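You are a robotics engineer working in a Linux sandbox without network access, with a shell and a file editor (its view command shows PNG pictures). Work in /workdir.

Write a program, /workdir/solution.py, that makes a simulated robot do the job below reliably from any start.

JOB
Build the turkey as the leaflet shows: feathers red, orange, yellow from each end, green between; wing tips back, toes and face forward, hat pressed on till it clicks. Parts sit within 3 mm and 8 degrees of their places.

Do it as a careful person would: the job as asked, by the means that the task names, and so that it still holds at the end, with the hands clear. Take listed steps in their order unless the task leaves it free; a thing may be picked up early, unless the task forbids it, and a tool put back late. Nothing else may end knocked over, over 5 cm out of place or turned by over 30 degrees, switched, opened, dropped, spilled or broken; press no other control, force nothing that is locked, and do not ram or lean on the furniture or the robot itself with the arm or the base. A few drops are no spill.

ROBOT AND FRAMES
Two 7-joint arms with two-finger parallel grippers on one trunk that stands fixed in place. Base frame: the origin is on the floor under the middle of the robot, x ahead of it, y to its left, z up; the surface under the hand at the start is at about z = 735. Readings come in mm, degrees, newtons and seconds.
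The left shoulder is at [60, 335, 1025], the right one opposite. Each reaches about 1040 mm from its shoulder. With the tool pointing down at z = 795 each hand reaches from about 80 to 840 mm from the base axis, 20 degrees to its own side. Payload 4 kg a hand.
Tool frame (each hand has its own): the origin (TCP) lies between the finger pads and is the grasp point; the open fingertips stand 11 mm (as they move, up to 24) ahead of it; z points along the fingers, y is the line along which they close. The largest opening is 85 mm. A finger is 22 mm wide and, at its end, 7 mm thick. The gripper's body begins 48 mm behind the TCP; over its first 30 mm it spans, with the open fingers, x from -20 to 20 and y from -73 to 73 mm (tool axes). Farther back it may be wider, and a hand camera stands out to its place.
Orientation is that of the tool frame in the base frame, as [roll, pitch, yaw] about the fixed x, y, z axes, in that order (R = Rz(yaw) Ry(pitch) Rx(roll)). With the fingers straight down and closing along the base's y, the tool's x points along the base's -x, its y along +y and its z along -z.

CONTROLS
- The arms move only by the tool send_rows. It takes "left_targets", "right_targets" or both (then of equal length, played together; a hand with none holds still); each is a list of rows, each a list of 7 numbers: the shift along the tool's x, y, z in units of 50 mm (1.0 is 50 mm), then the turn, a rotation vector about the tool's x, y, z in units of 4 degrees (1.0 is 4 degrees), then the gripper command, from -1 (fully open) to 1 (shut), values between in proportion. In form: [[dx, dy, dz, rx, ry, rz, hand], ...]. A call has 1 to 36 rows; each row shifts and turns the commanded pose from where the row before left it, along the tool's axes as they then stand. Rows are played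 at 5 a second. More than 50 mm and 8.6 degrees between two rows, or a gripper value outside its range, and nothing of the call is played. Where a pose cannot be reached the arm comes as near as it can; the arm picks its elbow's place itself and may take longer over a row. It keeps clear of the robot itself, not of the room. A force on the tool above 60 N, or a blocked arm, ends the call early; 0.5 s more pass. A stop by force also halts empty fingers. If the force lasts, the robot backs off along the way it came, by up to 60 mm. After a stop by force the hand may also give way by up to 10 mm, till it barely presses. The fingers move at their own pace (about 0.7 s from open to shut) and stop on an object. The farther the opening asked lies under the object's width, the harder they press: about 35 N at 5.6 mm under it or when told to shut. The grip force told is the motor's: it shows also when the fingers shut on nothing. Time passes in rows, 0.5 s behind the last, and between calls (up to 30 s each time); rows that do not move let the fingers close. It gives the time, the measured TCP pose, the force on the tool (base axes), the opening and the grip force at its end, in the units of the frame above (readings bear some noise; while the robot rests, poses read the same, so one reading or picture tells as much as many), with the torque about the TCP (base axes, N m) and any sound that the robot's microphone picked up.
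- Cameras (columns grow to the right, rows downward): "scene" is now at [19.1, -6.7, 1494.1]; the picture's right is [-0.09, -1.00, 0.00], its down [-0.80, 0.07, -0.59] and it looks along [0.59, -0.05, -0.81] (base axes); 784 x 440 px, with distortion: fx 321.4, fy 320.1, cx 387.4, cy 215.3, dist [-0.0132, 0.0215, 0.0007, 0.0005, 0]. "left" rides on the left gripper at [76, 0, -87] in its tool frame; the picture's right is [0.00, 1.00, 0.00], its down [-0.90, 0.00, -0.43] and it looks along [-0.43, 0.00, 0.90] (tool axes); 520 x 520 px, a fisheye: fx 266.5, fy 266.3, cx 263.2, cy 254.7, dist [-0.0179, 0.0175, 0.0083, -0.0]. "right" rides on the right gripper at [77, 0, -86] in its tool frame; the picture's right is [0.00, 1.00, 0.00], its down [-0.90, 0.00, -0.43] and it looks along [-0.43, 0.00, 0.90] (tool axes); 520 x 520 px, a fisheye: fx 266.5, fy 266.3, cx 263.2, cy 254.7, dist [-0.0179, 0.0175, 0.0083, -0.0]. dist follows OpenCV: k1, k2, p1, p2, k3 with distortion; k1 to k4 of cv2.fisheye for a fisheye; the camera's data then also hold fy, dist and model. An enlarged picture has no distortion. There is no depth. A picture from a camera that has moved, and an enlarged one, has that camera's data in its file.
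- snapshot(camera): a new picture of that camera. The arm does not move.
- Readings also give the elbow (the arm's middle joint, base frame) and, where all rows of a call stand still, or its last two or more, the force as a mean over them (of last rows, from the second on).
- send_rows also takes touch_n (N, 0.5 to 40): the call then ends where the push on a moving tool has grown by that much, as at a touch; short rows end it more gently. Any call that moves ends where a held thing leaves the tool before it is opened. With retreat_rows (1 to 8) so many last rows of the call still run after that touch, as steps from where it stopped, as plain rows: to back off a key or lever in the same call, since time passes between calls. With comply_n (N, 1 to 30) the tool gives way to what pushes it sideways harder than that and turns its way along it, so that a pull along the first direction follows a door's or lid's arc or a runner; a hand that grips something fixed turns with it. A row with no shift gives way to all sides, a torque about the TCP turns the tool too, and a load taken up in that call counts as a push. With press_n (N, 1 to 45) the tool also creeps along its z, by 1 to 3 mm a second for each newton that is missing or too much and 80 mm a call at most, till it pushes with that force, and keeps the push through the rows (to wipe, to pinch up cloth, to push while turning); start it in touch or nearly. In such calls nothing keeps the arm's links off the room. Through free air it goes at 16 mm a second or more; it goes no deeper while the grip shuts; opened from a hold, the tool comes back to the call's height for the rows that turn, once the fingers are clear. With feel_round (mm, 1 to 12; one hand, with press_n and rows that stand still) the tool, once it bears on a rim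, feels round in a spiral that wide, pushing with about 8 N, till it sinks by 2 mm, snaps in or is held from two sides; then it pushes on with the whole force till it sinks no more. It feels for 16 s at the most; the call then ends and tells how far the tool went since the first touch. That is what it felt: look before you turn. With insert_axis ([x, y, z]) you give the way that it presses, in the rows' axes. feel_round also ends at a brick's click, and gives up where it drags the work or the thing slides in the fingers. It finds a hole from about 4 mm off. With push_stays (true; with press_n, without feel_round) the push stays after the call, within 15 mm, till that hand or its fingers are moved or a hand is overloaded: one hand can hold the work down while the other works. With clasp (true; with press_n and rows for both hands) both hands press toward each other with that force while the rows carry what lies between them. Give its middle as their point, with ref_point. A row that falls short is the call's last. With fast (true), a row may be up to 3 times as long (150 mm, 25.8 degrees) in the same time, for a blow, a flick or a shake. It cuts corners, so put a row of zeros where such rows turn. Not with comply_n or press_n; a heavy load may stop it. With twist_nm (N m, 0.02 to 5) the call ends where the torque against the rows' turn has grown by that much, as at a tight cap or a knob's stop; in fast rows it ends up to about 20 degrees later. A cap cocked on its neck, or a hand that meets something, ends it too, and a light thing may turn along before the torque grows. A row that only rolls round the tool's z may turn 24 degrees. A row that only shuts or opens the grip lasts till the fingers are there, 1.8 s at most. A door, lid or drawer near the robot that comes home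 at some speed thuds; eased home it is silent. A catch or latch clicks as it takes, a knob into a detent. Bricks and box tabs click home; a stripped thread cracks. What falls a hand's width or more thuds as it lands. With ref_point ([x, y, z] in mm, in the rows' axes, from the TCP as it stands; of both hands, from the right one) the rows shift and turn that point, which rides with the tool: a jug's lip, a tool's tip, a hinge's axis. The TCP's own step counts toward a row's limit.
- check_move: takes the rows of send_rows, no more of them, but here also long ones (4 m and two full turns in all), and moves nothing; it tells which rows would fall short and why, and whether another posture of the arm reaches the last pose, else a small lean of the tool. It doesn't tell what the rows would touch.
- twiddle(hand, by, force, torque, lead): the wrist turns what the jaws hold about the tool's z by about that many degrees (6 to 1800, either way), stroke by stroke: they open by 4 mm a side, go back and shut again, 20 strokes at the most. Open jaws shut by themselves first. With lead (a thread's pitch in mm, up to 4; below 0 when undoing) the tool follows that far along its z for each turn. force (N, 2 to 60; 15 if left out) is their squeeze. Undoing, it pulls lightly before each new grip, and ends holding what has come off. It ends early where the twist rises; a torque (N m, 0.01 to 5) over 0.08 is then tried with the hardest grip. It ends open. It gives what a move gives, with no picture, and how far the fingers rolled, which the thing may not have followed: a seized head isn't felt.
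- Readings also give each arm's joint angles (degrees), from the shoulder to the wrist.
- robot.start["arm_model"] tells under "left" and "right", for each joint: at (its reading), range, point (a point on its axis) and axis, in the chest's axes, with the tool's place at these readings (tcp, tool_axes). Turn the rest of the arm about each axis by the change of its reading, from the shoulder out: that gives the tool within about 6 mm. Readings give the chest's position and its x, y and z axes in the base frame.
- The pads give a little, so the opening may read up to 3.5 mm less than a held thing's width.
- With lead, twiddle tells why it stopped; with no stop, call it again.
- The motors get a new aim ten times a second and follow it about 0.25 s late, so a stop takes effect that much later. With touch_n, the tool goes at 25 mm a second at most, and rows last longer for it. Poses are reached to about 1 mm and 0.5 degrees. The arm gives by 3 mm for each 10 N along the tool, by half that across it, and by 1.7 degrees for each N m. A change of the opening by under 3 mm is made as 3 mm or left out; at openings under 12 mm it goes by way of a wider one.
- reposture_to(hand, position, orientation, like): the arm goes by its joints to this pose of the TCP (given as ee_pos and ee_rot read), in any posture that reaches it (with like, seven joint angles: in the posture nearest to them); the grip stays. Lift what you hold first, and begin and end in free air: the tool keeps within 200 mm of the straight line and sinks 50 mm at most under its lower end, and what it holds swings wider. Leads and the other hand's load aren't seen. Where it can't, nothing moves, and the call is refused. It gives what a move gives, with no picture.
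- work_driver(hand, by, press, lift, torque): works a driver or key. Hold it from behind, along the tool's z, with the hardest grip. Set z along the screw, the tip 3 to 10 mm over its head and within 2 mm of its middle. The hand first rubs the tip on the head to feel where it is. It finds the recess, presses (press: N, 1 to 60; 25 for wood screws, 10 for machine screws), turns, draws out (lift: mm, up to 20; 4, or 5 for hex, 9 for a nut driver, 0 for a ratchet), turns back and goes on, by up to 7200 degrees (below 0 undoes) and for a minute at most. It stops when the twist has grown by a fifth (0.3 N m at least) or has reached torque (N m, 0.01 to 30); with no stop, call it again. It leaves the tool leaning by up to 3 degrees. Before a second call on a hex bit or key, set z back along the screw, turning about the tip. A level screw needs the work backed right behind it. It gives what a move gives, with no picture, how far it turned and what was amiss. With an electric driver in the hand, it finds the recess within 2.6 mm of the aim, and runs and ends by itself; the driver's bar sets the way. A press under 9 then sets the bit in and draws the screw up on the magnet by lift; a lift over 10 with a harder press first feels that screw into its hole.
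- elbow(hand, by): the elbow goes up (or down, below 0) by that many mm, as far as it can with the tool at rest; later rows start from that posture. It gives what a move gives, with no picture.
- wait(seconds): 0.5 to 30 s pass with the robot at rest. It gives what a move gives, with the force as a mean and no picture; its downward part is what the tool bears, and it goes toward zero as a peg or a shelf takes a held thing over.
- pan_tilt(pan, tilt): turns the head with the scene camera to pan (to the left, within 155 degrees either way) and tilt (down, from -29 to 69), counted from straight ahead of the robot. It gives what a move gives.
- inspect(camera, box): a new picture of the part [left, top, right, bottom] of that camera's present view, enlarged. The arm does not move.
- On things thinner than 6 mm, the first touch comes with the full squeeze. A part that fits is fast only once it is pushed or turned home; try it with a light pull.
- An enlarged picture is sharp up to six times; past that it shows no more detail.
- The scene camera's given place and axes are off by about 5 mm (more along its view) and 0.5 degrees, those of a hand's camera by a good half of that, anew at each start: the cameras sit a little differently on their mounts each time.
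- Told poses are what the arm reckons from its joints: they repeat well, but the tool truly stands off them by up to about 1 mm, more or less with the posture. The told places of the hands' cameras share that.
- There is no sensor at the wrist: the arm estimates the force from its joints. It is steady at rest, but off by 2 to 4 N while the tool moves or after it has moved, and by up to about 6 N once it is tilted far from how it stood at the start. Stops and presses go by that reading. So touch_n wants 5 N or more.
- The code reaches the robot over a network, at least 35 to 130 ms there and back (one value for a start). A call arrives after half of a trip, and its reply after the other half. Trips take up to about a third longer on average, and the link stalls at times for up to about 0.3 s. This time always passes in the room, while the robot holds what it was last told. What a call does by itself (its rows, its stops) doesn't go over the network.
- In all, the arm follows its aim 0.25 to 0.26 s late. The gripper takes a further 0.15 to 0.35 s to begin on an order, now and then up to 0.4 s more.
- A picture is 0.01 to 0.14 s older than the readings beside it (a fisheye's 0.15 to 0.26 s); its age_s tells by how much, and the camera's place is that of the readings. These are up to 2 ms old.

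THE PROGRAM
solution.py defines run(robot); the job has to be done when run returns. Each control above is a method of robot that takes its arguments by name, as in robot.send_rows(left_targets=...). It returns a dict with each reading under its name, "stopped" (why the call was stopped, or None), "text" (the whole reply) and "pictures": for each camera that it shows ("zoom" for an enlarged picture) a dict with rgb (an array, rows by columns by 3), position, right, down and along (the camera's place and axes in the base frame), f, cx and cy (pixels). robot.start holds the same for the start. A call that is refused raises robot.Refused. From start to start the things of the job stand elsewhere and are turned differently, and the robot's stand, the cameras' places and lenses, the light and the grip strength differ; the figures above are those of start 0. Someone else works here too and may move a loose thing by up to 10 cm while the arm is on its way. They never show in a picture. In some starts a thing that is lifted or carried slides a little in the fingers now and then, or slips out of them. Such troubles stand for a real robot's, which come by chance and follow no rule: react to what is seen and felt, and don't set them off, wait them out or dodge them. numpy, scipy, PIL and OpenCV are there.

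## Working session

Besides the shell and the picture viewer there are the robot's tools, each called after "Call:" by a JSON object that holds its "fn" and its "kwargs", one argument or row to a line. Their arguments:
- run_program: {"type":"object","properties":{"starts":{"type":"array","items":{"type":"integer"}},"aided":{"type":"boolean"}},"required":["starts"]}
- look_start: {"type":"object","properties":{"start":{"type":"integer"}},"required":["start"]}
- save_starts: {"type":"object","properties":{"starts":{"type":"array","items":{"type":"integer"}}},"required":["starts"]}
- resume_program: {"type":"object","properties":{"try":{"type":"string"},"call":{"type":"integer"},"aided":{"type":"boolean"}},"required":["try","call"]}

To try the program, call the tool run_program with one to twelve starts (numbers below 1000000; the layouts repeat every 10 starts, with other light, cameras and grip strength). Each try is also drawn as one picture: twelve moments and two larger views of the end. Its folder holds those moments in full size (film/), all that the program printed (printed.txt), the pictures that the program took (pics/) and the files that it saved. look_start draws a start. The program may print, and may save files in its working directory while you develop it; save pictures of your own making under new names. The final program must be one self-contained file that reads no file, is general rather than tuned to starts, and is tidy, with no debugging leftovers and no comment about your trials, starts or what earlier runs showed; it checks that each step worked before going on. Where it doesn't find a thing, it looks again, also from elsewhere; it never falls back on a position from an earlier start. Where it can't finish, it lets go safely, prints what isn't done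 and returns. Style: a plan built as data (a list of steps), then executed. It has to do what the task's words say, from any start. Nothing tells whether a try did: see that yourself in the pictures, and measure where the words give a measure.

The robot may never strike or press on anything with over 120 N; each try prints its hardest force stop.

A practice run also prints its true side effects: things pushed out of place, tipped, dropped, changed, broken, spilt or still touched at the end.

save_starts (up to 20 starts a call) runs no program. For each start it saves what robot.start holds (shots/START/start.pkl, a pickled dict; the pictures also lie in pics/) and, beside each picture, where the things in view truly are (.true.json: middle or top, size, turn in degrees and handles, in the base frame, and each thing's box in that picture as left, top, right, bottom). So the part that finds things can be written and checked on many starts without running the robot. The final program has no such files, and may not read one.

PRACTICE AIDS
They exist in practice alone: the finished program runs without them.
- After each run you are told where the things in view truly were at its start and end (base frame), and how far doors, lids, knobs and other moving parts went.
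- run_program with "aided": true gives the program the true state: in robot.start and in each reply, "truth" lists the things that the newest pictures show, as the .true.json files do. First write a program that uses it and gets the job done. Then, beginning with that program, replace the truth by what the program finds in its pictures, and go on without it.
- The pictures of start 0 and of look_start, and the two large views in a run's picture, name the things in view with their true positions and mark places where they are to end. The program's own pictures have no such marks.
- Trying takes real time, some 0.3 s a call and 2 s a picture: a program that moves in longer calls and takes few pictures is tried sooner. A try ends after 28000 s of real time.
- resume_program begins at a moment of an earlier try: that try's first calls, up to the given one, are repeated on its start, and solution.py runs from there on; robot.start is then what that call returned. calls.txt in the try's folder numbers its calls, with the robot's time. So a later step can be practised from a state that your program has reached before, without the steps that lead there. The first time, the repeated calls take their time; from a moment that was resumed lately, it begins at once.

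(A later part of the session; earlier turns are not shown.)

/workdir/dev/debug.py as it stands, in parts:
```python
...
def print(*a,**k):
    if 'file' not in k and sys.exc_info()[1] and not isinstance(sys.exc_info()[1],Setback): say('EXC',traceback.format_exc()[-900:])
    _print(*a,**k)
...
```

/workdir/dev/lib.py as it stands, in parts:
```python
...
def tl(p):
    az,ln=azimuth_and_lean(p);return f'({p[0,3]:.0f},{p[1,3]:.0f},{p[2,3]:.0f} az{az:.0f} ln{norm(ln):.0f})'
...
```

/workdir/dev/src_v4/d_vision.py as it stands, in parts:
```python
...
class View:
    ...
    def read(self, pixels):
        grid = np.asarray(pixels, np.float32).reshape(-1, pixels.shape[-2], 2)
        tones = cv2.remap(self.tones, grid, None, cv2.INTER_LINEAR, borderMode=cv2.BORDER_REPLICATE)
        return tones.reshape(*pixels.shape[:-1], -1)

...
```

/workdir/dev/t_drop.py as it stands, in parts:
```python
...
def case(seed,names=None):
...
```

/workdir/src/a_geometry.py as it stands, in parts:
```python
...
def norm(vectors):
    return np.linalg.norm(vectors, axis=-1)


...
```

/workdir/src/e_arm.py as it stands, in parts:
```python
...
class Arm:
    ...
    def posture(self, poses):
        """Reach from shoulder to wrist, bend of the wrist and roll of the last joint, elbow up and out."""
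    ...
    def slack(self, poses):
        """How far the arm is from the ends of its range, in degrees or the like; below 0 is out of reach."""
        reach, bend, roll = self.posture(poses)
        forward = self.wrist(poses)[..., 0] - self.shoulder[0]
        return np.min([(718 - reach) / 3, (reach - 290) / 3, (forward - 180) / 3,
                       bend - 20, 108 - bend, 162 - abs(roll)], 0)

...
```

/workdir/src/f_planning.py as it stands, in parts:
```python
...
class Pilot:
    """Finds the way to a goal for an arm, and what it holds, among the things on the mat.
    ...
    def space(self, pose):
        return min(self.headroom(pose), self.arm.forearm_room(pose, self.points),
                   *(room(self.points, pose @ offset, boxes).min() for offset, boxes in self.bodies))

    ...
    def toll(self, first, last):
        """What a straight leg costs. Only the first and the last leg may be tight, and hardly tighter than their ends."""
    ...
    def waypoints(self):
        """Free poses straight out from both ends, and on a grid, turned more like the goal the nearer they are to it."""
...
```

```bash
cd /workdir && cat src/k_builder.py
```

```text
# ----------------------------------------------------------------------------- doing the work

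MOST_SETBACKS = 30


@dataclass
class Target:
    """Where a part is to go: to the seat of a step, or else to a pose on the table."""
    step: Step = None
    pose: np.ndarray = None


class Builder(Crew):
    """Carries out the steps of the plan."""

    # --- choosing how to move a part

    def goal_of(self, target):
        """The part's pose when it is let go, the direction in which it gets there, and from how far."""
        if not target.step:
            return target.pose, -UP, 0.0
        step, seat = target.step, self.bench.seat_of(target.step)
        push = seat[:3, :3] @ step.push
        return shift(*-push * step.drop) @ seat, push, step.depth - step.drop

    def origin(self, part):
        return Place(part.kind, part.pose, self.bench.way_out(part), PICK_GAPE, self.bench.without(part))

    def destination(self, part, target):
        goal, push, depth = self.goal_of(target)
        return Place(part.kind, goal, -push * (depth + STANDOFF), RELEASE_GAPE, self.bench.without(part))

    def berth(self, arm, part, target, holds):
        """At the turkey, the hand's camera is best in front."""
        return Berth(arm, self.destination(part, target), holds, -self.bench.site[:3, 1] * bool(target.step))

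    def direct(self, part, target):
        """The grasps of the best single carry to the target, or None."""
        holds, origin = holds_of(part.kind), self.origin(part)
        berths = [self.berth(arm, part, target, holds) for arm in self.arms]
        for rocks in ((0,), (-14, -7, 7, 14)):
            found = [best_carry(Berth(berth.arm, origin, holds, rocks=rocks), berth, 16) for berth in berths]
            if any(found):
                return min(filter(None, found), key=cost_of)
        return None

    def stopover(self, part, target, limit):
        """The best stop on the table from which one carry gets to the target, with the grasps that get there.

        With no target, it is the stop at which the part stands most nearly upright.
        """
        kind, best = part.kind, None
        holds = holds_of(kind, not (target and part.upright))
        rests = [rest for rest, firmness in kind.rests if firmness > 6.5 and (not target or tilt(rest) < 1)]
        finals = [self.berth(arm, part, target, holds_of(kind)) for arm in self.arms] if target else [None]
        for arm in self.arms:
            source = Berth(arm, self.origin(part), holds, rocks=(0, -7, 7, -14, 14))
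            for final, rest in itertools.product(finals, rests if np.isfinite(source.costs).any() else []):
                spot = self.bench.free_spot(part, (arm, final.arm) if final else self.arms)
                for yaw in yaws_of(kind, rest, 30):
                    stop = Target(pose=standing(kind, rest, yaw, spot, TABLE))
                    rest_of_way = tilt(rest) / 6 if gap(kind, part.pose, stop.pose)[1] > 55 else np.inf
                    if final:
                        place = Place(kind, stop.pose, UP * LIFT, PICK_GAPE, self.bench.without(part))
                        onward = best_carry(Berth(final.arm, place, final.holds), final, limit)
                        rest_of_way = cost_of(onward) if onward else np.inf
                    if grasps := rest_of_way < limit and best_carry(source, self.berth(arm, part, stop, holds),
                                                                    limit - rest_of_way):
                        best, limit = (stop, grasps), cost_of(grasps) + rest_of_way - 0.2
        return best

    def handover(self, part, target):
        """The grasps with which one hand passes the part to the other, which takes it to the target; or None."""
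        found = []
        for giver, taker in itertools.permutations(self.arms):
            source = Berth(giver, self.origin(part), holds_of(part.kind, True))
            found.append(best_handover(source, self.berth(taker, part, target, holds_of(part.kind)),
                                       self.bench.free_spot(part, self.arms), self.bench.without(part)))
        return min(filter(None, found), key=cost_of, default=None)

    def next_leg(self, part, target):
        """Where to take the part next on its way to the target, and the grasps for that; None if no grasp gets at it."""
        grasps = self.direct(part, target)
        cost = cost_of(grasps) if grasps else 30
        if leg := cost > 8 and self.stopover(part, target, cost - 5):
            return leg
        if grasps := grasps or self.handover(part, target):
            return target, grasps
        if all(best_hold(self.berth(arm, part, target, holds_of(part.kind))) is None for arm in self.arms):
            raise Setback(f"there is no room for the hand at the {part.kind.name}'s place")
        return self.stopover(part, None, 50)

    def best_drag(self, part):
        """The arm, the tool's pose with its shut tips on the part, and the shift that gets the part into the open."""
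        body, others, boxes = part.cloud, clouds(self.bench.without(part)), gripper_boxes(0)
        centre, spot = body.mean(0)[:2], self.bench.free_spot(part, self.arms)
        top = np.r_[centre, body[np.argsort(norm(body[:, :2] - centre))[:len(body) // 8], 2].max()]
        hindrances, shares = cKDTree(others[others[:, 2] > body[:, 2].min() + 3]), np.linspace(0, 1, 8)
        ways = []
        for bearing, length in itertools.product(range(0, 360, 20), (60, 120)):
            way = apply(turn(z=bearing), length * X)
            gaps = [hindrances.query(body[::3] + share * way)[0].min() for share in shares]
            if min(gaps) > min(gaps[0] - 1, 8) and inside_by(self.bench.mat, top + way) > min(inside_by(self.bench.mat, top), 90):
                ways.append((norm(centre + way[:2] - spot) - 2 * min(gaps[-1], 80), way))
        tools = np.array([tool_pose(top, azimuth, apply(turn(z=bearing), lean * X)[:2]) @ shift(z=-fingertip(0))
                          for lean in (8, 20, 35, 50) for bearing in range(0, 360, 30) for azimuth in range(0, 360, 30)])
        for (_, way), arm in itertools.product(sorted(ways, key=lambda way: way[0]), self.arms):
            slack = np.min([arm.slack(shift(*step) @ tools) for step in (0 * way, 30 * UP, way, way + 30 * UP)], 0)
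            for tool in tools[(slack > 2) & (height(tools, boxes).min(1) > 0)]:
                if all(room(others, shift(*share * way) @ tool, boxes, 6).min() > 4 for share in shares):
                    return arm, tool, way
        raise Lost(part, "can't be got at where it lies")

    # --- taking parts

    def take(self, part, grasp, tool):
        """Comes down on the part from where the hand hovers, and shuts the jaws on it."""
        arm = grasp.arm
        self.travel(arm, tool @ shift(z=-HOVER), alone=False)
        arm.move(tool @ shift(z=-25), tool, pace=0.3, touch_n=10)
        gape = arm.opening
        arm.open_to(0)
        if abs(arm.width - grasp.width + 0.5) > 3:
            arm.open_to(gape)
            raise Setback(f"the jaws did not shut squarely on the {part.kind.name}")
        askew = gap(part.kind, part.pose, tool @ grasp.grip)[1]
        arm.load = Load(part, grasp.grip, grasp.width, 0.4 + askew / 2)

    def pick(self, part, grasp):
        """Takes the part from where it lies; False if it turns out to lie so that it needs another grasp."""
        arm, expected = grasp.arm, part.pose
        arm.opening = grasp.opening
        self.travel(arm, grasp.tool @ shift(z=-HOVER))
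        self.locate(arm, part)
        tool, place = part.pose @ inverse(expected) @ grasp.tool, self.origin(part)
        if norm(difference(grasp.tool, tool)) > 22 or not place.admits(arm, tool, grasp.width, grasp.opening, 0.7):
            return False
        self.take(part, grasp, tool)
        if part in self.bench.rack:
            self.bench.rack.remove(part)
        arm.move(shift(*place.way_out) @ arm.pose, pace=0.3)
        return True

    def drag(self, part):
        """Slides a part that no grasp gets at into the open, under the fingertips."""
        arm, tool, way = self.best_drag(part)
        arm.opening = 0
        self.travel(arm, shift(z=30) @ tool)
        arm.play(arm.glide(arm.pose, shift(z=-8) @ tool, 0.1), touch_n=6)
        arm.play(arm.glide(arm.pose, shift(*way) @ arm.pose, 0.2), press_n=7, insert_axis=(-UP @ tool[:3, :3]).tolist())
        arm.move(shift(*way + 30 * UP) @ tool, pace=0.4)
        part.pose = shift(*way) @ part.pose

    def gauge(self, arm, focus, at_turkey):
        """Finds how the held part sits in the jaws, and where the turkey stands; whether they both show."""
        load = arm.load
        views, scene = self.views_of(arm, focus)
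        shown = self.measure(load.part, views, scene, arm.pose @ shift(z=12), (2, 0.3, 2, load.skew, 3, load.skew),
                             (5, 0.3, 5, load.skew, 9, load.skew), at_turkey)
        tell_apart(load.part, views, scene)
        load.grip = inverse(arm.pose) @ load.part.pose
        return shown > SEEN and (not at_turkey or support(joined(self.bench.turkey), views, scene) > SEEN)

    def hand_over(self, give, take):
        giver, taker, part = give.arm, take.arm, give.arm.load.part
        self.travel(giver, give.tool)
        if not self.gauge(giver, part.middle, False):
            raise Setback(f"the {part.kind.name} does not show in the hand")

        def taking():
            return part.kind.nearest(part.pose, take.tool @ take.grip) @ inverse(take.grip)

        taker.opening = min(take.width + PICK_GAPE, FULL_WIDTH)
        self.travel(taker, taking() @ shift(z=-HOVER), alone=False)
        shown = self.measure(part, *self.views_of(taker, part.middle), giver.pose @ shift(z=12),
                             (2, 2, 2, 1, 2, 1), (5, 1, 5, 1, 9, 1), False)
        if shown < SEEN or not hands_clear(give, take, inverse(giver.pose) @ taking(), 2):
            raise Setback(f"the {part.kind.name} can't be passed from hand to hand")
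        self.take(part, take, taking())
        self.release(giver)
        self.park(giver)

    # --- placing parts

    def tool_for(self, arm, target, short):
        """The tool's pose that has the held part so many mm short of the target."""
        part, (goal, push, _) = arm.load.part, self.goal_of(target)
        return shift(*-push * short) @ part.kind.nearest(goal, part.pose) @ inverse(arm.load.grip)

    def line_up(self, arm, target):
        """Brings the held part just short of the target, by eye; the table will level a part that hangs askew."""
        part = arm.load.part
        for _ in range(5):
            goal, push, depth = self.goal_of(target)
            if not self.gauge(arm, (goal[:3, 3] - push * depth + part.middle) / 2, bool(target.step)):
                raise Setback(f"the {part.kind.name} or its place does not show as it should")
            wanted = self.tool_for(arm, target, depth + STANDOFF)
            off = difference(arm.pose, wanted)
            if norm(off[:3]) < 4 and norm(off[3:]) < 3:
                return
            place, width = self.destination(part, target), arm.load.width
            if not place.admits(arm, self.tool_for(arm, target, 0), width, width + RELEASE_GAPE, 0.1):
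                raise Setback(f"the {part.kind.name} has shifted too far in the fingers")
            self.travel(arm, wanted, alone=False)
            if not target.step:
                return
        raise Setback(f"the {part.kind.name} does not line up")

    def push(self, arm, target, start):
        """Pushes the held part from start mm short of the target till it is there or meets something.

        Gives how far short it is then. A push from the side may shove the turkey along, so that is checked by eye.
        """
        _, direction, _ = self.goal_of(target)
        arm.play([self.tool_for(arm, target, short) for short in np.linspace(start, -1, int(start / 2) + 3)[1:]], touch_n=8)
        if direction[2] > -0.98 and not self.gauge(arm, arm.load.part.middle, True):
            return np.inf
        return direction @ (self.tool_for(arm, target, 0)[:3, 3] - arm.pose[:3, 3])

    def insert(self, arm, target):
        """Lines the held part up and pushes it home; if it catches, backs out and looks again, also from the side."""
        goal, direction, depth = self.goal_of(target)
        may_tap = bool(target.step and target.step.mouth)
        for attempt in range(4):
            if target.step and (attempt or may_tap):
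                point = apply(goal, target.step.mouth) if may_tap else goal[:3, 3]
                self.second_eye(arm, point - direction * depth, self.tool_for(arm, target, 0))
            self.line_up(arm, target)
            lined_up = self.tool_for(arm, target, depth + STANDOFF)
            arm.move(self.tool_for(arm, target, depth + 4), pace=0.3)
            short = self.push(arm, target, depth + 4)
            if 2.5 < short < depth - 5:
                short = self.push(arm, target, short)
            if short < (2.5 if target.step and not may_tap else 9):
                return
            arm.move(lined_up, pace=0.3)
        raise Setback(f"the {arm.load.part.kind.name} does not go in")

    def press(self, arm, target, clicks):
        """Presses the held part on, harder and harder, till one more click than so many has been heard."""
        axis = self.goal_of(target)[1] @ arm.pose[:3, :3]
        for force in (15, 30, 45):
            if self.link.clicks == clicks:
                arm.play([arm.pose] * 8, press_n=force, insert_axis=axis.tolist())
        if self.link.clicks == clicks:
            arm.move(self.tool_for(arm, target, target.step.depth + STANDOFF), pace=0.3)
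            raise Setback(f"the {target.step.name} did not click")
        self.bench.clicked.add(target.step)

    def release(self, arm):
        arm.load = None
        arm.open_to(arm.width + RELEASE_GAPE)
        arm.move(arm.pose @ shift(z=-0.7 * HOVER), pace=0.4)

    def put_down(self, arm):
        """Sets what the arm holds on an open spot, however it sits in the fingers, and lets go."""
        load, kind = arm.load, arm.load.part.kind
        spot, holds = self.bench.free_spot(load.part, [arm]), Holds(inverse(load.grip)[None], np.array([load.width]), np.zeros(1))
        lowered = shift(z=TABLE - load.part.cloud[:, 2].min()) @ arm.pose
        options = [(40.0, placed(lowered, np.r_[spot, lowered[2, 3]]))]
        for (rest, firmness), lift in itertools.product(kind.rests, (0, 4)):
            for yaw in yaws_of(kind, rest, 30):
                place = Place(kind, standing(kind, rest, yaw, spot, TABLE + lift), UP * LIFT, RELEASE_GAPE, [])
                grasp = Berth(arm, place, holds).grasp(0)
                options.append((grasp.cost + lift + 30 / firmness + tilt(rest) / 30, grasp.tool))
        tool = min(options, key=lambda option: option[0])[1]
        try:
            self.travel(arm, shift(z=70) @ tool)
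        except Blocked:
            tool = lowered
        arm.play(arm.glide(arm.pose, tool, 0.1), touch_n=7)
        load.part.pose = shift(z=TABLE - load.part.cloud[:, 2].min()) @ load.part.pose
        self.release(arm)

    def bring(self, part, target):
        """Gets the part to the target, by way of stops on the table or the other hand if need be; gives the arm."""
        for _ in range(10):
            leg, grasps = self.next_leg(part, target) or (None, None)
            if not leg:
                self.drag(part)
            elif self.pick(part, grasps[0]):
                if len(grasps) > 2:
                    self.hand_over(*grasps[1:3])
                arm, clicks, (_, direction, depth) = grasps[-1].arm, self.link.clicks, self.goal_of(leg)
                self.travel(arm, shift(*-direction * (depth + STANDOFF)) @ grasps[-1].tool)
                self.insert(arm, leg)
                if leg.step and leg.step.clicks:
                    self.press(arm, leg, clicks)
                if not leg.step:
                    part.pose = leg.pose
                self.release(arm)
                if leg is target:
                    return arm
        raise Setback(f"no hold gets the {part.kind.name} to its place")

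    def tap(self, part, step):
        """Pushes a part that hangs short of its seat home, with a fingertip on either side of the peg; gives the arm."""
        seat, straddle = self.bench.seat_of(step), 14
        direction, point = seat[:3, :3] @ step.push, apply(seat, step.mouth)
        tips, around = gripper_kinds(straddle)[0].mesh.vertices, clouds(self.bench.without(part))
        options = []
        for arm, flip, roll, lean in itertools.product(self.arms, (0, 180), (0, 20, 35), (30, 45)):
            tool = seat @ turn(x=roll) @ turn(y=-lean * step.push[0]) @ turn(z=flip) @ DOWN
            ahead = apply(tool, tips) @ direction
            tool = shift(*point + direction - apply(tool, tips[ahead > ahead.max() - 0.4]).mean(0)) @ tool
            slack = min(arm.slack(tool), arm.slack(tool @ shift(z=-HOVER)))
            options.append((min(slack / 2, room(around, tool, gripper_boxes(straddle)).min()), arm, tool))
        _, arm, tool = max(options, key=lambda option: option[0])
        before = shift(*-direction * (step.depth + STANDOFF)) @ tool
        arm.opening = straddle
        self.travel(arm, before)
        arm.play(arm.glide(before, tool, 0.07), touch_n=8)
        arm.move(shift(*-direction * 10) @ tool, shift(*-direction * 10) @ tool @ shift(z=-0.7 * HOVER), pace=0.4)
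        return arm

    # --- the steps

    def check(self, arm, part, step):
        """Finds how a part that was just let go sits on the turkey."""
        views, scene = self.views_of(arm, part.middle)
        frame = part.kind.nearest(part.pose, self.bench.seat_of(step))
        if self.measure(part, views, scene, frame, step.play(1.5, 3), step.play(5, 8), True) < SEEN:
            raise Lost(part, "does not show at its place")
        tell_apart(part, views, scene)

    def lay_log(self, log):
        """Clears the site and sets the log down there."""
        bench = self.bench
        for part in bench.in_the_way(bench.site):
            if part in bench.loose and part not in bench.rack:
                arm = min(self.arms[::-1], key=lambda arm: norm(part.middle - arm.shoulder) > 650)
                self.bring(part, Target(pose=standing(part.kind, np.eye(4), heading(part.pose), bench.free_spot(part, [arm]), TABLE)))
        arm = self.bring(log, Target(pose=bench.site))
        self.locate(arm, log)
        self.tie_head(arm, log)

    def seated(self, part, step):
        short, beside, angle = self.bench.misfit(part, step)
        return math.hypot(short, beside) < 2.5 and angle < 6.5

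    def hangs(self, part, step):
        """Whether a part is on its peg, and could be pushed farther on."""
        short, beside, angle = self.bench.misfit(part, step)
        return step.mouth and 1.1 < short < step.depth and beside < 4 and angle < 15

    def build_in(self, part, step):
        """Brings a part to its seat unless it is there already, and finds how it sits."""
        if not (self.seated(part, step) or self.hangs(part, step)):
            arm = self.bring(part, Target(step))
            part.pose = shift(z=-step.drop) @ part.pose @ nudge(step.sag)
            self.check(arm, part, step)
        for _ in range(2):
            if self.hangs(part, step):
                arm = self.tap(part, step)
                part.pose = self.bench.seat_of(step) @ nudge(step.sag)
                self.check(arm, part, step)

    def do(self, step):
        """Carries out a step. A part that seems to sit badly counts as built until the turkey is looked over."""
        bench = self.bench
        if not any(thing.kind is step.kind for thing in bench.loose) and not self.seek(step.kind):
            raise Missing(f"the {step.name} is nowhere to be seen")
        aim = (bench.seat_of(step) if step.host else bench.site)[:3, 3]
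        part = min((thing for thing in bench.loose if thing.kind is step.kind),
                   key=lambda thing: (bench.step_under(thing) is not step, not thing.upright, norm(thing.middle - aim)))
        if not step.host:
            self.lay_log(part)
        elif not step.clicks:
            self.build_in(part, step)
        elif step not in bench.clicked:
            self.bring(part, Target(step))
        bench.loose.remove(part)
        bench.built[step.name] = part
        if step.host:
            part.pose = part.kind.nearest(part.pose, bench.seat_of(step))
            if not step.clicks and not self.seated(part, step):
                raise Setback(f"the {step.name} does not seem to sit well")

    def look_over(self):
        """Inspects the turkey. Parts that are amiss and can be got at count as not built; gives the names of the others."""
        bench, stuck = self.bench, []
        for step, part in reversed(self.inspect().items()):
            if step in bench.clicked or step.under in bench.built or len(bench.carried_by(step.name)) > 1:
                stuck.append(step.name)
            else:
                bench.last_loss = bench.built.pop(step.name).middle
                bench.loose += [part] if part else []
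        return stuck

    def free_hands(self):
        """Puts down whatever is held and takes both arms out of the way."""
        for arm in sorted(self.arms, key=lambda arm: bool(arm.load)):
            if arm.load:
                self.put_down(arm)
            elif not arm.parked and arm.slack(arm.pose @ shift(z=-50)) > 0:
                arm.play(arm.glide(arm.pose, arm.pose @ shift(z=-50), 0.4))
            self.park(arm)

    def recover(self):
        self.free_hands()
        for arm in self.arms:
            self.stow(arm)
        self.bench.review(self.overview())
        if len(self.bench.built) > 1:
            self.look_over()
        self.find_missing()

    def work(self):
        """Goes through the plan; gives the names of what is not as it should be.

        A step that meets with a setback is taken up again after the others of its picture, which may make room for it.
        """
        setbacks, shaken, attempts = 0, False, dict.fromkeys(PLAN, 0)
        while setbacks < MOST_SETBACKS:
            try:
                if not self.bench or self.bench.site is None:
                    self.take_stock()
                elif shaken:
                    self.recover()
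                shaken = False
                for step in sorted(PLAN, key=lambda step: (step.picture, attempts[step])):
                    if step.name not in self.bench.built:
                        attempts[step] += 1
                        self.do(step)
                stuck = self.look_over()
                if len(self.bench.built) == len(PLAN):
                    return stuck
            except (Setback, ValueError, IndexError, cv2.error) as setback:
                print(f"Setback: {setback}.")
                if isinstance(setback, Lost):
                    self.bench.forget(setback.part)
                shaken = True
            setbacks += 1
        return []


def run(robot):
    builder, amiss = Builder(robot), []
    try:
        amiss = builder.work()
    except Missing as reason:
        print(f"Stopped: {reason}.")
    finally:
        for _ in range(3):
            with contextlib.suppress(Setback):
                builder.free_hands()
    amiss += [step.name for step in PLAN if not builder.bench or step.name not in builder.bench.built]
    print(f"Not done: {', '.join(amiss)}." if amiss else "The turkey is built.")
```

```bash
cd /workdir && cat dev/t_lay.py dev/t_drop.py dev/lib.py dev/mk.sh dev/x_chaos.py dev/x_1.py dev/debug.py
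```

```text
# plans every step in every layout, from the found start poses
exec(open('/workdir/dev/lib.py').read())
KINDS={k.name:k for k in [LOG,BLOCK,FOOT,BEAD,BODY,WING,COLLAR,HEAD,HAT,RACK,LEAFLET,*FEATHERS.values()]}
class R: pass
r=R();r.start=pickle.load(open('/workdir/shots/0/start.pkl','rb'))
B=Builder(r)
for n in eval(sys.argv[1]):
    b=B.bench=Bench.__new__(Bench);b.mat=pickle.load(open(f'dev/mat{n}.pkl','rb'))
    lay=pickle.load(open(f'dev/lay{n}.pkl','rb'))
    b.rack=[];b.loose=[];b.built={};b.clicked=set();b.leaflet=None
    for k,p in lay:
        t=Thing(KINDS[k],p)
        if k=='leaflet': b.leaflet=t
        elif k=='rack':
            cols=list(np.random.default_rng(n).permutation(FEATHER_COLOURS))
            fe=[Thing(FEATHERS[c],p@shift(x,y,RACK_FLOOR)) for c,(x,y) in zip(cols,RACK_SLOTS)];b.rack=[t]+fe;b.loose+=fe
        else:
            b.loose.append(t)
            if 'feather' in k: b.rack.append(t)
    b.choose_site();out=[];t0=time.time()
    def bring(part,T):
        o=''
        for k in range(5):
            try: leg,g=B.next_leg(part,T)
            except Setback: o+='FAIL';break
            o+=f"{''.join(x.arm.side[0] for x in g[::2])}{cost_of(g):.0f}"+('' if leg is T else f'>')
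            rr=routes(B,part,leg,g);o+=rr if len(sys.argv)>2 or 'BL' in rr or 's' in rr else ''
            if part in b.rack: b.rack.remove(part)
            part.pose=B.goal_of(leg)[0]
            if leg is T: break
        else: o+='LOOP'
        return o
    for part in b.in_the_way(b.site):
        arm = min(B.arms[::-1], key=lambda arm: norm(part.middle - arm.shoulder) > 650)
        out.append('clear '+part.kind.name[:4]+':'+bring(part,Target(pose=standing(part.kind, np.eye(4), heading(part.pose), b.free_spot(part, [arm]), TABLE))))
    for st in PLAN:
        aim=(b.seat_of(st) if st.host else b.site)[:3,3]
        part=min((t for t in b.loose if t.kind is st.kind),key=lambda t:norm(t.middle-aim))
        out.append(st.name[:2]+st.name[-2:]+':'+bring(part,Target(st) if st.host else Target(pose=b.site)))
        part.pose=b.seat_of(st) if st.host else b.site
        b.loose.remove(part);b.built[st.name]=part
    print(n,b.site[:2,3],' '.join(out),f'{time.time()-t0:.0f}s',flush=True)

T=np.array(TIMES,float);print('empty',T[T[:,0]==0,1:].mean(0),T[T[:,0]==0,1:].max(0),'load',T[T[:,0]==1,1:].mean(0),T[T[:,0]==1,1:].max(0))
# random drops in the layouts: does planning get the part to its seat?  python dev/t_drop.py seed count [step names]
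exec(open('/workdir/dev/lib.py').read())
class R: pass
r=R();r.start=pickle.load(open('/workdir/shots/0/start.pkl','rb'))
B=Builder(r)
def case(seed,names=None):
    rng=np.random.default_rng(seed);n=rng.integers(10)
    b=B.bench=Bench.__new__(Bench);b.mat=pickle.load(open(f'dev/mat{n}.pkl','rb'));b.rack=[];b.loose=[];b.built={};b.clicked=set()
    for k,p in pickle.load(open(f'dev/lay{n}.pkl','rb')):
        t=Thing(KINDS_[k],p)
        if k=='leaflet': b.leaflet=t
        elif k=='rack':
            fe=[Thing(FEATHERS[c],p@shift(x,y,RACK_FLOOR)) for c,(x,y) in zip(rng.permutation(FEATHER_COLOURS),RACK_SLOTS)];b.rack=[t]+fe;b.loose+=fe
        else: b.loose.append(t)
    b.choose_site()
    for t in b.in_the_way(b.site): t.pose=placed(t.pose,np.r_[b.free_spot(t,B.arms[1:]),t.pose[2,3]])
    goal=STEP[rng.choice(names)] if names else PLAN[rng.integers(1,len(PLAN))]
    for st in PLAN:
        part=[t for t in b.loose if t.kind is st.kind][0]
        if part in b.rack: b.rack.remove(part)
        if st is goal: break
        part.pose=b.seat_of(st) if st.host else b.site;b.loose.remove(part);b.built[st.name]=part
    rests=st.kind.rests;w=np.array([f for _,f in rests])**1.0;p0=part.middle;others=b.without(part)
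    for _ in range(200):
        s=rng.choice([0,0,rng.uniform(),1]);spot=(1-s)*p0+s*b.seat_of(st)[:3,3]+rng.normal(0,45,3)
        floor=TABLE+LOG_TOP*(norm(spot[:2]-b.site[:2,3])<70)
        part.pose=standing(st.kind,rests[rng.choice(len(rests),p=w/w.sum())][0],rng.uniform(0,360),spot,floor)
        C=clouds(others);C=C[C[:,2]>floor+1]
        if cKDTree(C).query(part.cloud)[0].min()>3.5 and b.on_mat(spot) and all(norm((t.cloud-part.middle)[:,:2]).min()>6 for t in b.rack[:1]): break
    o=f'{seed} L{n} {st.name} {sh(part.pose)} ';t0=time.time();T=Target(st)
    for k in range(7):
        try:
            leg=B.next_leg(part,T)
            if not leg: part.pose=shift(*B.best_drag(part)[2])@part.pose;part.pose=shift(z=TABLE-part.cloud[:,2].min())@part.pose;o+='drag ';continue
        except Setback as e: o+='FAIL '+str(e)[-25:];break
        leg,g=leg;o+=f"{''.join(x.arm.side[0] for x in g[::2])}{cost_of(g):.0f}/w{g[0].width:.0f}"+('' if leg is T else f'>t{tilt(leg.pose):.0f} ')
        rr=routes(B,part,leg,g);o+=rr if 'BL' in rr or 's' in rr else ''
        if leg is T: break
        part.pose=leg.pose
    else: o+='LOOP'
    print(o,f'{time.time()-t0:.0f}s',flush=True)
if sys.argv[0].endswith('t_drop.py'):
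    for seed in range(int(sys.argv[1]),int(sys.argv[1])+int(sys.argv[2])): case(seed,sys.argv[3:])
import sys,pickle,glob,time,json
sys.path.insert(0,'/workdir/dev')
for f in sorted(glob.glob('/workdir/src/*.py')): exec(compile(open(f).read(),f,'exec'))
from mont import mont
np.set_printoptions(suppress=True,precision=2,linewidth=170)
def camT(p):
    T=shift(*p['position']);U,_,V=np.linalg.svd(np.stack([p['right'],p['down'],p['along']],1));T[:3,:3]=U@V;return T
def mkview(p,corr=None):
    return View(tone_of(p['rgb']),camT(p)@(np.eye(4) if corr is None else nudge(corr)),p['f'],np.array([p['cx'],p['cy']]))
def rgb_of(view):
    return np.clip(np.exp(view.tones@np.linalg.inv(TONE_AXES).T)-20,0,255).astype(np.uint8)
def overlay(view,things,scene,k=1,labels=None):
    im=cv2.resize(rgb_of(view),None,fx=k,fy=k)
    for j,t in enumerate(things):
        e=edges_of(t,view,scene,500)
        if not len(e.points): continue
        pl,su=edge_peaks(e,replace(view,tones=cv2.GaussianBlur(view.tones,(0,0),.8)),4)
        ok=(su*(abs(pl)<max(1.2,0.4*view.scale_at(t.middle)))).max(1)
        for p,o in zip(e.pixels,ok): cv2.circle(im,tuple(np.round((p+.5)*k-.5).astype(int).tolist()),1,(0,0,255) if o>0.3 else (255,0,255),-1)
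        if labels: cv2.putText(im,labels[j],tuple((view.project(t.middle)*k+[12,-12]).astype(int).tolist()),0,0.45,(255,0,0),1)
    return im
KINDS_={k.name:k for k in [LOG,BLOCK,FOOT,BEAD,BODY,WING,COLLAR,HEAD,HAT,RACK,LEAFLET,*FEATHERS.values()]}
def state(run,call,t='s'):
    class U(pickle.Unpickler):
        def persistent_load(s,p): return {'k':lambda:KINDS_[p[1]],'s':lambda:PLAN[p[1]],'z':lambda:np.zeros(p[1],np.float32),'r':lambda:None,'c':lambda:globals()[p[1]]}[p[0]]()
    return U(open(glob.glob(f'/workdir/runs/{run}*')[0]+f'/{t}{call}.pkl','rb')).load()
def sh(p): return f'({p[0,3]:.0f},{p[1,3]:.0f},{p[2,3]:.0f} h{heading(p):.0f}'+(f' t{tilt(p):.0f})' if tilt(p)>1 else ')')
def tl(p):
    az,ln=azimuth_and_lean(p);return f'({p[0,3]:.0f},{p[1,3]:.0f},{p[2,3]:.0f} az{az:.0f} ln{norm(ln):.0f})'
STEP={s.name:s for s in PLAN}
def put(arm,pose,width,load=None):
    r=arm.link.reply;r[arm.side+'_ee_pos']=pose[:3,3].tolist();r[arm.side+'_ee_rot']=Rotation.from_matrix(pose[:3,:3]).as_euler('xyz',degrees=True).tolist()
    r[arm.side+'_width']=width;arm.opening=width;arm.load=load
def routes(B,part,leg,g):
    """routes of one leg; text with the carry's heights"""
    b=B.bench;a=g[0].arm;o='';t0=time.time()
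    def go(goal,things):
        P=Pilot(a,goal,things,b.mat);t=time.time();st=P.route();TIMES.append((bool(a.load),time.time()-t,len(st)));return P,st
    try:
        put(a,a.park,g[0].opening);o='a';go(g[0].tool@shift(z=-HOVER),b.things)
        put(a,shift(*B.origin(part).way_out)@g[0].tool,g[0].width,Load(part,g[0].grip,g[0].width,0))
        if len(g)>2:
            o='h';go(g[1].tool,b.without(part));a.load=None;a=g[2].arm;put(a,g[2].tool,g[2].width,Load(part,g[2].grip,g[2].width,0))
        _,d,depth=B.goal_of(leg);o='c';P,st=go(shift(*-d*(depth+STANDOFF))@g[-1].tool,b.without(part))
        hs='['+','.join(f'{P.headroom(p):.0f}' for p in st)+']';WAYS.append((part.kind.name,[P.start]+st,[P.headroom(p) for p in [P.start]+st]))
        put(a,g[-1].tool@shift(z=-0.7*HOVER),g[-1].opening);o='r';go(a.park,b.without(part)+[Thing(part.kind,B.goal_of(leg)[0])])
        return hs
    except Blocked: a.load=None;return 'BLOCKED'+o
TIMES=[];WAYS=[]
#!/bin/bash
cd /workdir; cat src/*.py dev/debug.py $@ > solution.py; python -c "import ast;ast.parse(open('solution.py').read())"

MOST_SETBACKS=14
_run2=run
def run(robot):
    rng=np.random.default_rng(int(abs(robot.start['left_ee_pos'][0]*10))+SEED)
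    for names in NAMES: CHAOS[str(rng.choice(names))]=float(rng.uniform(*SHARE))
    say('chaos',CHAOS)
    _run2(robot)
_p2=print
def print(*a,**k):
    if 'file' in k or not str(a[0]).startswith('Setback'): _p2(*a,**k)
    elif sys.exc_info()[1] and not isinstance(sys.exc_info()[1],Setback): say('EXC',traceback.format_exc()[-900:])
SEED=4;SHARE=(0.55,0.95);NAMES=[['tail block','feather 1','feather 7','feather 2','feather 6','feather 3','feather 5','feather 4'],['right foot','left foot','right bead','left bead','body'],['right wing','left wing','collar','head','hat','hat']]


# ---- development only
import pickle, time, traceback, sys
LOGF=open('log.txt','w');SHOT=[0];T0=time.time();NC=[0];LASTV={};BLD=[None]
np.set_printoptions(suppress=True,precision=1,linewidth=200)
def say(*a): print(*a,file=LOGF,flush=True)
def rgb_of(view): return np.clip(np.exp(view.tones@np.linalg.inv(TONE_AXES).T)-20,0,255).astype(np.uint8)
def record(tag,views,scene,marked,extra=None):
    SHOT[0]+=1
    if extra and 'built' in extra:
        keep=[i for i,t in enumerate(scene) if t.kind.name!='limb'];extra=dict(extra,prior=[extra['prior'][i] for i in keep])
    scene=[t for t in scene if t.kind.name!='limb']
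    def nm(t):
        if t.kind.name in('pads','holders','hand'): return (t.kind.name,float(abs(t.kind.mesh.vertices[:,1]).min()*2 if t.kind.name=='pads' else 0))
        return 'full rack' if t.kind is FULL_RACK else t.kind.name
    pickle.dump(dict(tag=tag,views=[(cv2.imencode('.jpg',rgb_of(v),[1,97,cv2.IMWRITE_JPEG_SAMPLING_FACTOR,cv2.IMWRITE_JPEG_SAMPLING_FACTOR_444])[1],v.pose,v.f,v.centre,v.spread) for v in views],
        scene=[(nm(t),t.pose) for t in scene],marked=[scene.index(t) for t in marked if t in scene],extra=extra),open(f'v{SHOT[0]:03d}.pkl','wb'))
    return SHOT[0]
def wrap_method(cls,name,before=None,after=None,failed=None):
    old=getattr(cls,name)
    def new(self,*a,**k):
        t=time.process_time()
        c=before(self,*a,**k) if before else None
        try: r=old(self,*a,**k)
        except Setback as e:
            if failed: failed(self,e,c,*a,**k)
            raise
        if after: after(self,r,c,*a,**k)
        return r
    setattr(cls,name,new)
def after_call(self,r,c,control,**k):
    NC[0]+=1
    snd=[l for l in r.get('text','').split('\n') if any(w in l.lower() for w in('sound','click','thud','heard'))]
    if r.get('stopped') or snd: say(f'    call {NC[0]} {control} stopped={str(r.get("stopped"))[:110]}',snd[:2] or '')
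wrap_method(Link,'call',after=after_call)
wrap_method(Camera,'enlarge',after=lambda s,r,c,*a:LASTV.__setitem__(s.name,r))
wrap_method(Camera,'calibrate',after=lambda s,r,c:say('calib',s.name,r,difference(np.eye(4),s.fix)))
def sh(p): return f'({p[0,3]:.0f},{p[1,3]:.0f},{p[2,3]:.0f} h{heading(p):.0f}'+(f' t{tilt(p):.0f})' if tilt(p)>1 else ')')
def tl(p):
    az,ln=azimuth_and_lean(p);return f'({p[0,3]:.0f},{p[1,3]:.0f},{p[2,3]:.0f} az{az:.0f} ln{norm(ln):.0f})'
def now(): return f'call {NC[0]} t={BLD[0].link.reply["time_s"]:.0f} real={time.time()-T0:.0f}'
wrap_method(Crew,'__init__',after=lambda s,r,c,*a:BLD.__setitem__(0,s))
wrap_method(Bench,'search',after=lambda s,r,c,v:say('search v',record('search',[v],s.things,s.things),'missing',[k.name for k in SEARCH_ORDER if s.missing(k)]))
wrap_method(Bench,'review',before=lambda s,v:{t:t.pose for t in s.things},after=lambda s,r,c,v:say('review v',record('review',[v],s.things,s.things),[(t.kind.name,sh(t.pose)) for t in s.things if t not in c or norm(difference(c[t],t.pose))>2][:8]))
wrap_method(Bench,'guesses',after=lambda s,r,c,k,v,h:say(' guesses v',record('guesses',[v],s.things+h+r,r),k.name,[sh(t.pose) for t in r],now()))
wrap_method(Bench,'choose_site',after=lambda s,r,c:say('site',sh(s.site),[t.kind.name for t in s.in_the_way(s.site)]))
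LASTR=[None]
_recognise=recognise
def recognise(kind,views,*a,**k):
    r=_recognise(kind,views,*a,**k);LASTR[0]=(r,views)
    RATED.append(r);del RATED[:-40]
    return r
RATED=[]
def after_examine(s,r,c,g):
    views=LASTR[0][1];best=max(RATED[-3:],key=lambda m:m[0])
    say(' examine v',record('examine',views,s.bench.things+[best[1]],[best[1]]),g.kind.name,sh(g.pose),'->',r and sh(r.pose),f'{best[0]:.2f}',now())
wrap_method(Crew,'examine',after=after_examine)
wrap_method(Builder,'do',before=lambda s,st:say(f'== {st.name} {now()}'))
def after_locate(s,r,c,arm,part):
    sc=s.bench.things+arm.gripper;v=LASTV[arm.side]
    say(f'  locate v{record("locate",[v],sc,[part],dict(prior=c))} {part.kind.name} {sh(part.pose)} moved {part.middle-apply(c,part.kind.mesh.middle)} {gap(part.kind,c,part.pose)[1]:.0f}deg s={support(part,[v],sc):.2f} r={RATED[0][0] if RATED else 0:.2f}',r or '')
wrap_method(Crew,'locate',before=lambda s,arm,part:(RATED.clear(),part.pose.copy())[1],after=after_locate,failed=after_locate)
def before_measure(s,part,*a): return {t:t.pose.copy() for t in s.bench.things}
def after_measure(s,r,c,part,views,sc,frame,spread,widest,at):
    B=s.bench
    n=record('measure',views,sc,[part]+B.turkey,dict(prior=[c.get(t,t.pose) for t in sc],frame=frame,spread=spread,widest=widest,built={k:sc.index(t) for k,t in B.built.items()}))
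    o=f'  measure v{n} part {difference(frame,part.pose@inverse(c[part])@frame)} s='+'/'.join(f'{support(part,[v],sc):.2f}' for v in views)
    if at:
        L=B.turkey[0];o+=f' log {difference(c[L],L.pose)[[0,1,2,5]]} s='+'/'.join(f'{support(L,[v],sc):.2f}' for v in views)
    say(o)
wrap_method(Crew,'measure',before=before_measure,after=after_measure)
def after_leg(s,r,c,part,target):
    if not r: return say(f' no leg {part.kind.name} {sh(part.pose)} cpu={time.process_time()-c:.0f}')
    leg,g=r;say(f' leg {part.kind.name} {sh(part.pose)} -> {leg.step.name if leg.step else sh(leg.pose)} {"".join(x.arm.side[0] for x in g[::2])} c={cost_of(g):.1f} w={g[0].width} {tl(g[0].tool)} {tl(g[-1].tool)} cpu={time.process_time()-c:.0f} call {NC[0]}')
wrap_method(Builder,'next_leg',before=lambda *a:time.process_time(),after=after_leg)
wrap_method(Builder,'take',after=lambda s,r,c,p,g,tool:say(f'  take off={difference(tool,g.arm.pose)} w={g.arm.width} F={g.arm.force}'))
wrap_method(Builder,'push',after=lambda s,r,c,arm,t,st:say(f'  push short={r:.1f} F={arm.force} w={arm.width} off={difference(s.tool_for(arm,t,0),arm.pose)}'))
wrap_method(Builder,'check',after=lambda s,r,c,arm,p,st:say('  misfit',np.array(s.bench.misfit(p,st))))
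wrap_method(Builder,'best_drag',after=lambda s,r,c,*a:say('  DRAG',r[0].side,tl(r[1]),r[2]))
wrap_method(Builder,'hand_over',before=lambda s,g,t:say('  HANDOVER',tl(g.tool),tl(t.tool)))
wrap_method(Builder,'tap',after=lambda s,r,c,*a:say('  TAP',r.side))
wrap_method(Builder,'put_down',before=lambda s,arm:say('  PUT DOWN',arm.side,now()))
wrap_method(Builder,'recover',before=lambda s:say('RECOVER',now()))
_print=print
def print(*a,**k):
    if 'file' not in k and sys.exc_info()[1] and not isinstance(sys.exc_info()[1],Setback): say('EXC',traceback.format_exc()[-900:])
    _print(*a,**k)
wrap_method(Crew,'second_eye',after=lambda s,r,c,arm,*a:say('  second eye',tl(s.other(arm).pose)))
_fit_turkey=Crew.fit_turkey;LASTVIEWS=[None]
wrap_method(Crew,'fit_turkey',before=lambda s,v,sc:LASTVIEWS.__setitem__(0,v))
def after_inspect(s,r,c):
    B=s.bench;v=LASTVIEWS[0]
    say('inspect v',record('inspect',v,B.things,B.turkey),[(st.name,bool(p)) for st,p in r.items()],now())
    say('   ',' '.join(f'{st.name[:2]+st.name[-4:]}:{support(B.built[st.name],v,B.things):.2f}/{math.hypot(*B.misfit(B.built[st.name],st)[:2]):.1f}' for st in PLAN[1:] if st.name in B.built))
wrap_method(Crew,'inspect',after=after_inspect)
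_si=Setback.__init__
def _init(self,*a):
    _si(self,*a);say('SETBACK',*a,now() if BLD[0] else '',[f'{f.name}' for f in traceback.extract_stack()[-12:-1] if f.name not in('new','__init__')])
Setback.__init__=_init
_run=run
def run(robot):
    try: _run(robot)
    except Exception as e:
        say('EXC',repr(e),[f'{f.name}:{f.lineno}' for f in traceback.extract_tb(e.__traceback__) if f.name!='new']);print('EXC',repr(e)[:200])
    say('end',now())
MOST_SETBACKS=12
wrap_method(Crew,'stow',before=lambda s,arm:say('  STOW',arm.side,arm.link.reply[arm.side+'_joint angles']) if not arm.parked and NC[0]>4 else 0)
import io
KINDS_={k.name:k for k in [LOG,BLOCK,FOOT,BEAD,BODY,WING,COLLAR,HEAD,HAT,RACK,LEAFLET,*FEATHERS.values()]}
class P_(pickle.Pickler):
    def persistent_id(s,o):
        if isinstance(o,Kind): return ('k',o.name)
        if isinstance(o,Step): return ('s',PLAN.index(o))
        if isinstance(o,np.ndarray) and o.size>20000: return ('z',o.shape)
        if o is BLD[0].link.robot: return ('r',)
        if isinstance(o,type) and o.__name__ in globals() and globals()[o.__name__] is o: return ('c',o.__name__)
def dump_state(s,*a):
    with open(f'{"s" if a else "r"}{NC[0]}.pkl','wb') as f: P_(f).dump(s)
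def load_state(path,robot):
    class U(pickle.Unpickler):
        def persistent_load(s,p): return {'k':lambda:KINDS_[p[1]],'s':lambda:PLAN[p[1]],'z':lambda:np.zeros(p[1],np.float32),'r':lambda:robot,'c':lambda:globals()[p[1]]}[p[0]]()
    return U(open(path,'rb')).load()
wrap_method(Builder,'do',before=dump_state)
wrap_method(Builder,'recover',before=dump_state)
RESUME=None;CHAOS={};CUR=[None]
wrap_method(Builder,'do',before=lambda s,st:CUR.__setitem__(0,st.name))
_binit=Builder.__init__
def _b(s,robot):
    if not RESUME: return _binit(s,robot)
    s.__dict__.update(load_state(f'/workdir/runs/{RESUME[0]}/{"r" if len(RESUME)>2 else "s"}{RESUME[1]}.pkl',robot).__dict__);BLD[0]=s;NC[0]=RESUME[1]
    if len(RESUME)>2: s.recover()
Builder.__init__=_b
_travel=Crew.travel
def travel(s,arm,goal,alone=True):
    if arm.load and alone and CUR[0] in CHAOS:
        share=CHAOS.pop(CUR[0]);s.park(s.other(arm));poses=[arm.pose]
        for g in Pilot(arm,goal,s.bench.without(arm.load.part),s.bench.mat).route(): poses+=arm.glide(poses[-1],g)
        arm.play(poses[1:max(int(len(poses)*share),4)]);say('CHAOS drop at',tl(arm.pose));arm.open_to(85)
        part,arm.load=arm.load.part,None;raise Lost(part,'was dropped on purpose')
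    return _travel(s,arm,goal,alone)
Crew.travel=travel
wrap_method(Builder,'press',after=lambda s,r,c,arm,t,k:say('  pressed',arm.force,difference(s.tool_for(arm,t,0),arm.pose)))
```

```bash
cd /workdir && (timeout 560 python dev/t_lay.py "[0,2,4,5]" > /tmp/lay_a.txt 2>&1 & timeout 560 python dev/t_lay.py "[6,7,8,9]" > /tmp/lay_b.txt 2>&1; wait; cat /tmp/lay_a.txt /tmp/lay_b.txt)
```

```text
0 [390.  30.] clear body:r0 loce:r0 tack:l1 fe 1:r3 fe 7:l2 fe 2:l1 fe 6:l1 fe 3:l1 fe 5:l1 fe 4:l0 riot:r0 leot:r1 riad:r0 lead:r7 body:r1 ring:r3 leng:r3 coar:r0 head:r4 haat:r1 48s
2 [ 470. -110.] clear foot:r1 clear bead:r0 loce:r1 tack:l1 fe 1:r5 fe 7:l2 fe 2:r2 fe 6:l1 fe 3:r1 fe 5:l1 fe 4:l1 riot:r1 leot:r1 riad:r0 lead:r8 body:r1 ring:r3 leng:r4 coar:r0 head:r12>r0 haat:r1 46s
4 [ 450. -110.] clear wing:r0 loce:r0 tack:l2 fe 1:r3 fe 7:l3 fe 2:r2 fe 6:l1 fe 3:r1 fe 5:l1 fe 4:l1 riot:r1 leot:r1 riad:r0 lead:r1 body:r1 ring:l3 leng:r3 coar:l0 head:r1 haat:r2 40s
5 [470.  50.] clear body:l0 loce:r1 tack:l5 fe 1:r3 fe 7:l4 fe 2:r2 fe 6:l1 fe 3:l1 fe 5:l1 fe 4:l2 riot:r1 leot:r2 riad:r2 lead:r1 body:l1 ring:r2 leng:r5>r2 coar:r1 head:r0 haat:r1 39s
empty [0.31 1.19] [1.87 2.  ] load [0.98 3.92] [1.89 7.  ]
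6 [ 410. -110.] clear body:l0 clear bead:r0 clear coll:r0 loce:l0 tack:l1 fe 1:r4 fe 7:l2 fe 2:l2 fe 6:l1 fe 3:l1 fe 5:l1 fe 4:l1 riot:r1 leot:r1 riad:r0 lead:r1 body:l1 ring:r3 leng:l3 coar:r0 head:r10 haat:r1 51s
7 [ 450. -110.] clear head:r0 clear bead:l0 loce:r1 tack:l8 fe 1:r4 fe 7:l2 fe 2:r2 fe 6:l1 fe 3:r1 fe 5:l1 fe 4:l1 riot:r0 leot:r2 riad:r0 lead:r1 body:r1 ring:r3 leng:r4>l3 coar:r4 head:r0 haat:r1 46s
8 [ 510. -110.] clear body:r0 clear bead:r0 clear coll:r0 loce:r1 tack:l9 fe 1:r3 fe 7:l3 fe 2:r3 fe 6:l2 fe 3:r2 fe 5:l1 fe 4:l2 riot:r0 leot:r7>r1 riad:r0 lead:r6 body:r1 ring:l10>r3 leng:r3 coar:r0 head:r0 haat:r1 47s
9 [390. -30.] clear body:r0 loce:l0 tack:l1 fe 1:l6 fe 7:l2 fe 2:l2 fe 6:l1 fe 3:l1 fe 5:l1 fe 4:l0 riot:l5 leot:r1 riad:r0 lead:r1 body:l1 ring:r2 leng:r3 coar:r2 head:r0 haat:l1 41s
empty [0.32 1.28] [1.81 3.  ] load [0.95 3.84] [1.76 6.  ]
```

```bash
cd /workdir && (timeout 560 python dev/t_drop.py 1000 60 > /tmp/lay_a.txt 2>&1 & timeout 560 python dev/t_drop.py 1100 60 > /tmp/lay_b.txt 2>&1; wait; cat /tmp/lay_a.txt /tmp/lay_b.txt | wc -l; grep -hE "BLOCK|FAIL|LOOP|drag|Error|Traceback" /tmp/lay_a.txt /tmp/lay_b.txt)
```

```text
114
1000 L2 feather 2 (468,-143,760 h161 t90) drag FAIL t be got at where it lies 21s
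1001 L9 feather 2 (347,-48,760 h39 t90) drag drag lr1/w12 10s
1006 L5 feather 6 (635,123,738 h-21 t90) drag drag lr3/w12 8s
1034 L6 feather 6 (464,-56,760 h-33 t90) drag lr1/w12 10s
1037 L3 right bead (797,-68,735 h-65) FAIL t be got at where it lies 89s
1042 L7 feather 2 (497,-24,738 h96 t90) drag lr1/w12 6s
1046 L0 right foot (789,-526,768 h73 t90) r11/w22>t0 BLOCKEDcr0/w22 6s
1054 L2 feather 4 (534,241,738 h-173 t90) drag lr2/w12 6s
1059 L6 feather 3 (396,-203,760 h-161 t90) drag l3/w28>t90 lr1/w12 13s
1103 L4 feather 2 (406,158,738 h-147 t90) drag lr1/w12 6s
1111 L8 left foot (506,-162,757 h170) drag l1/w22 66s
1121 L2 left wing (801,-299,768 h-15 t167) r10/w12>t90 BLOCKEDcl4/w12>t0 l3/w12 6s
1123 L2 feather 4 (462,-175,757 h-121) drag r0/w6 26s
```

```bash
cd /workdir && cat > dev/t_dbg.py <<'EOF'
import sys
sys.argv=['x']
exec(open('/workdir/dev/t_drop.py').read())
old=Pilot.route
def route(s):
    try: return old(s)
    except Blocked:
        print('blocked',tl(s.start),tl(s.goal),'slack',s.arm.slack(s.start),s.arm.slack(s.goal),'space',s.space(s.start),s.space(s.goal),'posture',s.arm.posture(s.start),s.arm.posture(s.goal))
        W=s.waypoints();print(len(W))
        for end in (s.start,s.goal):
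            near=sorted(W,key=lambda w:norm((w-end)[:3,3]))[:8]
            print([(tl(w),round(s.toll(end,w),1)) for w in near])
        raise
Pilot.route=route
case(1046);case(1121)
EOF
python dev/t_dbg.py
```

```text
blocked (771,-523,802 az-31 ln55) (575,-122,777 az-90 ln35) slack 8.242592106815088 17.9406980380975 space 19.47661254031175 13.966750120530605 posture (np.float64(487.2220173176938), np.float64(28.24259210681509), np.float64(-1.4221560372531297)) (np.float64(515.235057103886), np.float64(37.9406980380975), np.float64(-112.20934707752852))
392
[('(751,-519,817 az-31 ln55)', np.float64(4.8)), ('(771,-523,827 az-31 ln55)', np.float64(4.9)), ('(771,-523,857 az-31 ln55)', np.float64(8.3)), ('(727,-515,834 az-31 ln55)', np.float64(7.2)), ('(771,-523,892 az-31 ln55)', np.float64(14.2)), ('(699,-510,854 az-31 ln55)', np.float64(11.0)), ('(865,-443,814 az-48 ln39)', inf), ('(865,-513,887 az-43 ln43)', inf)]
[('(575,-136,797 az-90 ln35)', np.float64(6.1)), ('(575,-122,802 az-90 ln35)', np.float64(6.0)), ('(585,-93,789 az-90 ln35)', np.float64(7.7)), ('(585,-163,789 az-90 ln35)', np.float64(9.1)), ('(585,-93,821 az-90 ln35)', np.float64(8.9)), ('(575,-122,832 az-90 ln35)', np.float64(9.1)), ('(575,-153,822 az-90 ln35)', np.float64(9.1)), ('(585,-163,821 az-90 ln35)', np.float64(9.8))]
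1046 L0 right foot (789,-526,768 h73 t90) r11/w22>t0 BLOCKEDcr0/w22 7s
blocked (799,-308,788 az75 ln48) (418,163,774 az-120 ln55) slack 2.7365192499147497 1.4740656119571725 space 17.37843086951716 14.0 posture (np.float64(709.7904422502558), np.float64(74.65459320919894), np.float64(77.83671818312716)) (np.float64(365.04038453655625), np.float64(50.94829500267592), np.float64(160.52593438804283))
406
[('(799,-308,813 az75 ln48)', np.float64(5.1)), ('(794,-326,805 az75 ln48)', np.float64(5.2)), ('(778,-298,798 az65 ln48)', np.float64(6.0)), ('(778,-298,830 az65 ln48)', np.float64(7.4)), ('(789,-347,825 az75 ln48)', np.float64(7.9)), ('(799,-308,843 az75 ln48)', np.float64(8.0)), ('(778,-368,797 az54 ln48)', np.float64(10.4)), ('(778,-368,829 az54 ln48)', np.float64(10.6))]
[('(408,145,789 az-120 ln55)', np.float64(6.4)), ('(418,163,799 az-120 ln55)', np.float64(6.2)), ('(428,192,786 az-120 ln55)', np.float64(7.7)), ('(428,122,786 az-120 ln55)', np.float64(9.1)), ('(428,192,818 az-120 ln55)', np.float64(9.5)), ('(395,124,806 az-120 ln55)', np.float64(9.6)), ('(418,163,829 az-120 ln55)', np.float64(10.0)), ('(428,122,818 az-120 ln55)', np.float64(10.3))]
1121 L2 left wing (801,-299,768 h-15 t167) r10/w12>t90 BLOCKEDcl4/w12>t0 l3/w12 8s
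```

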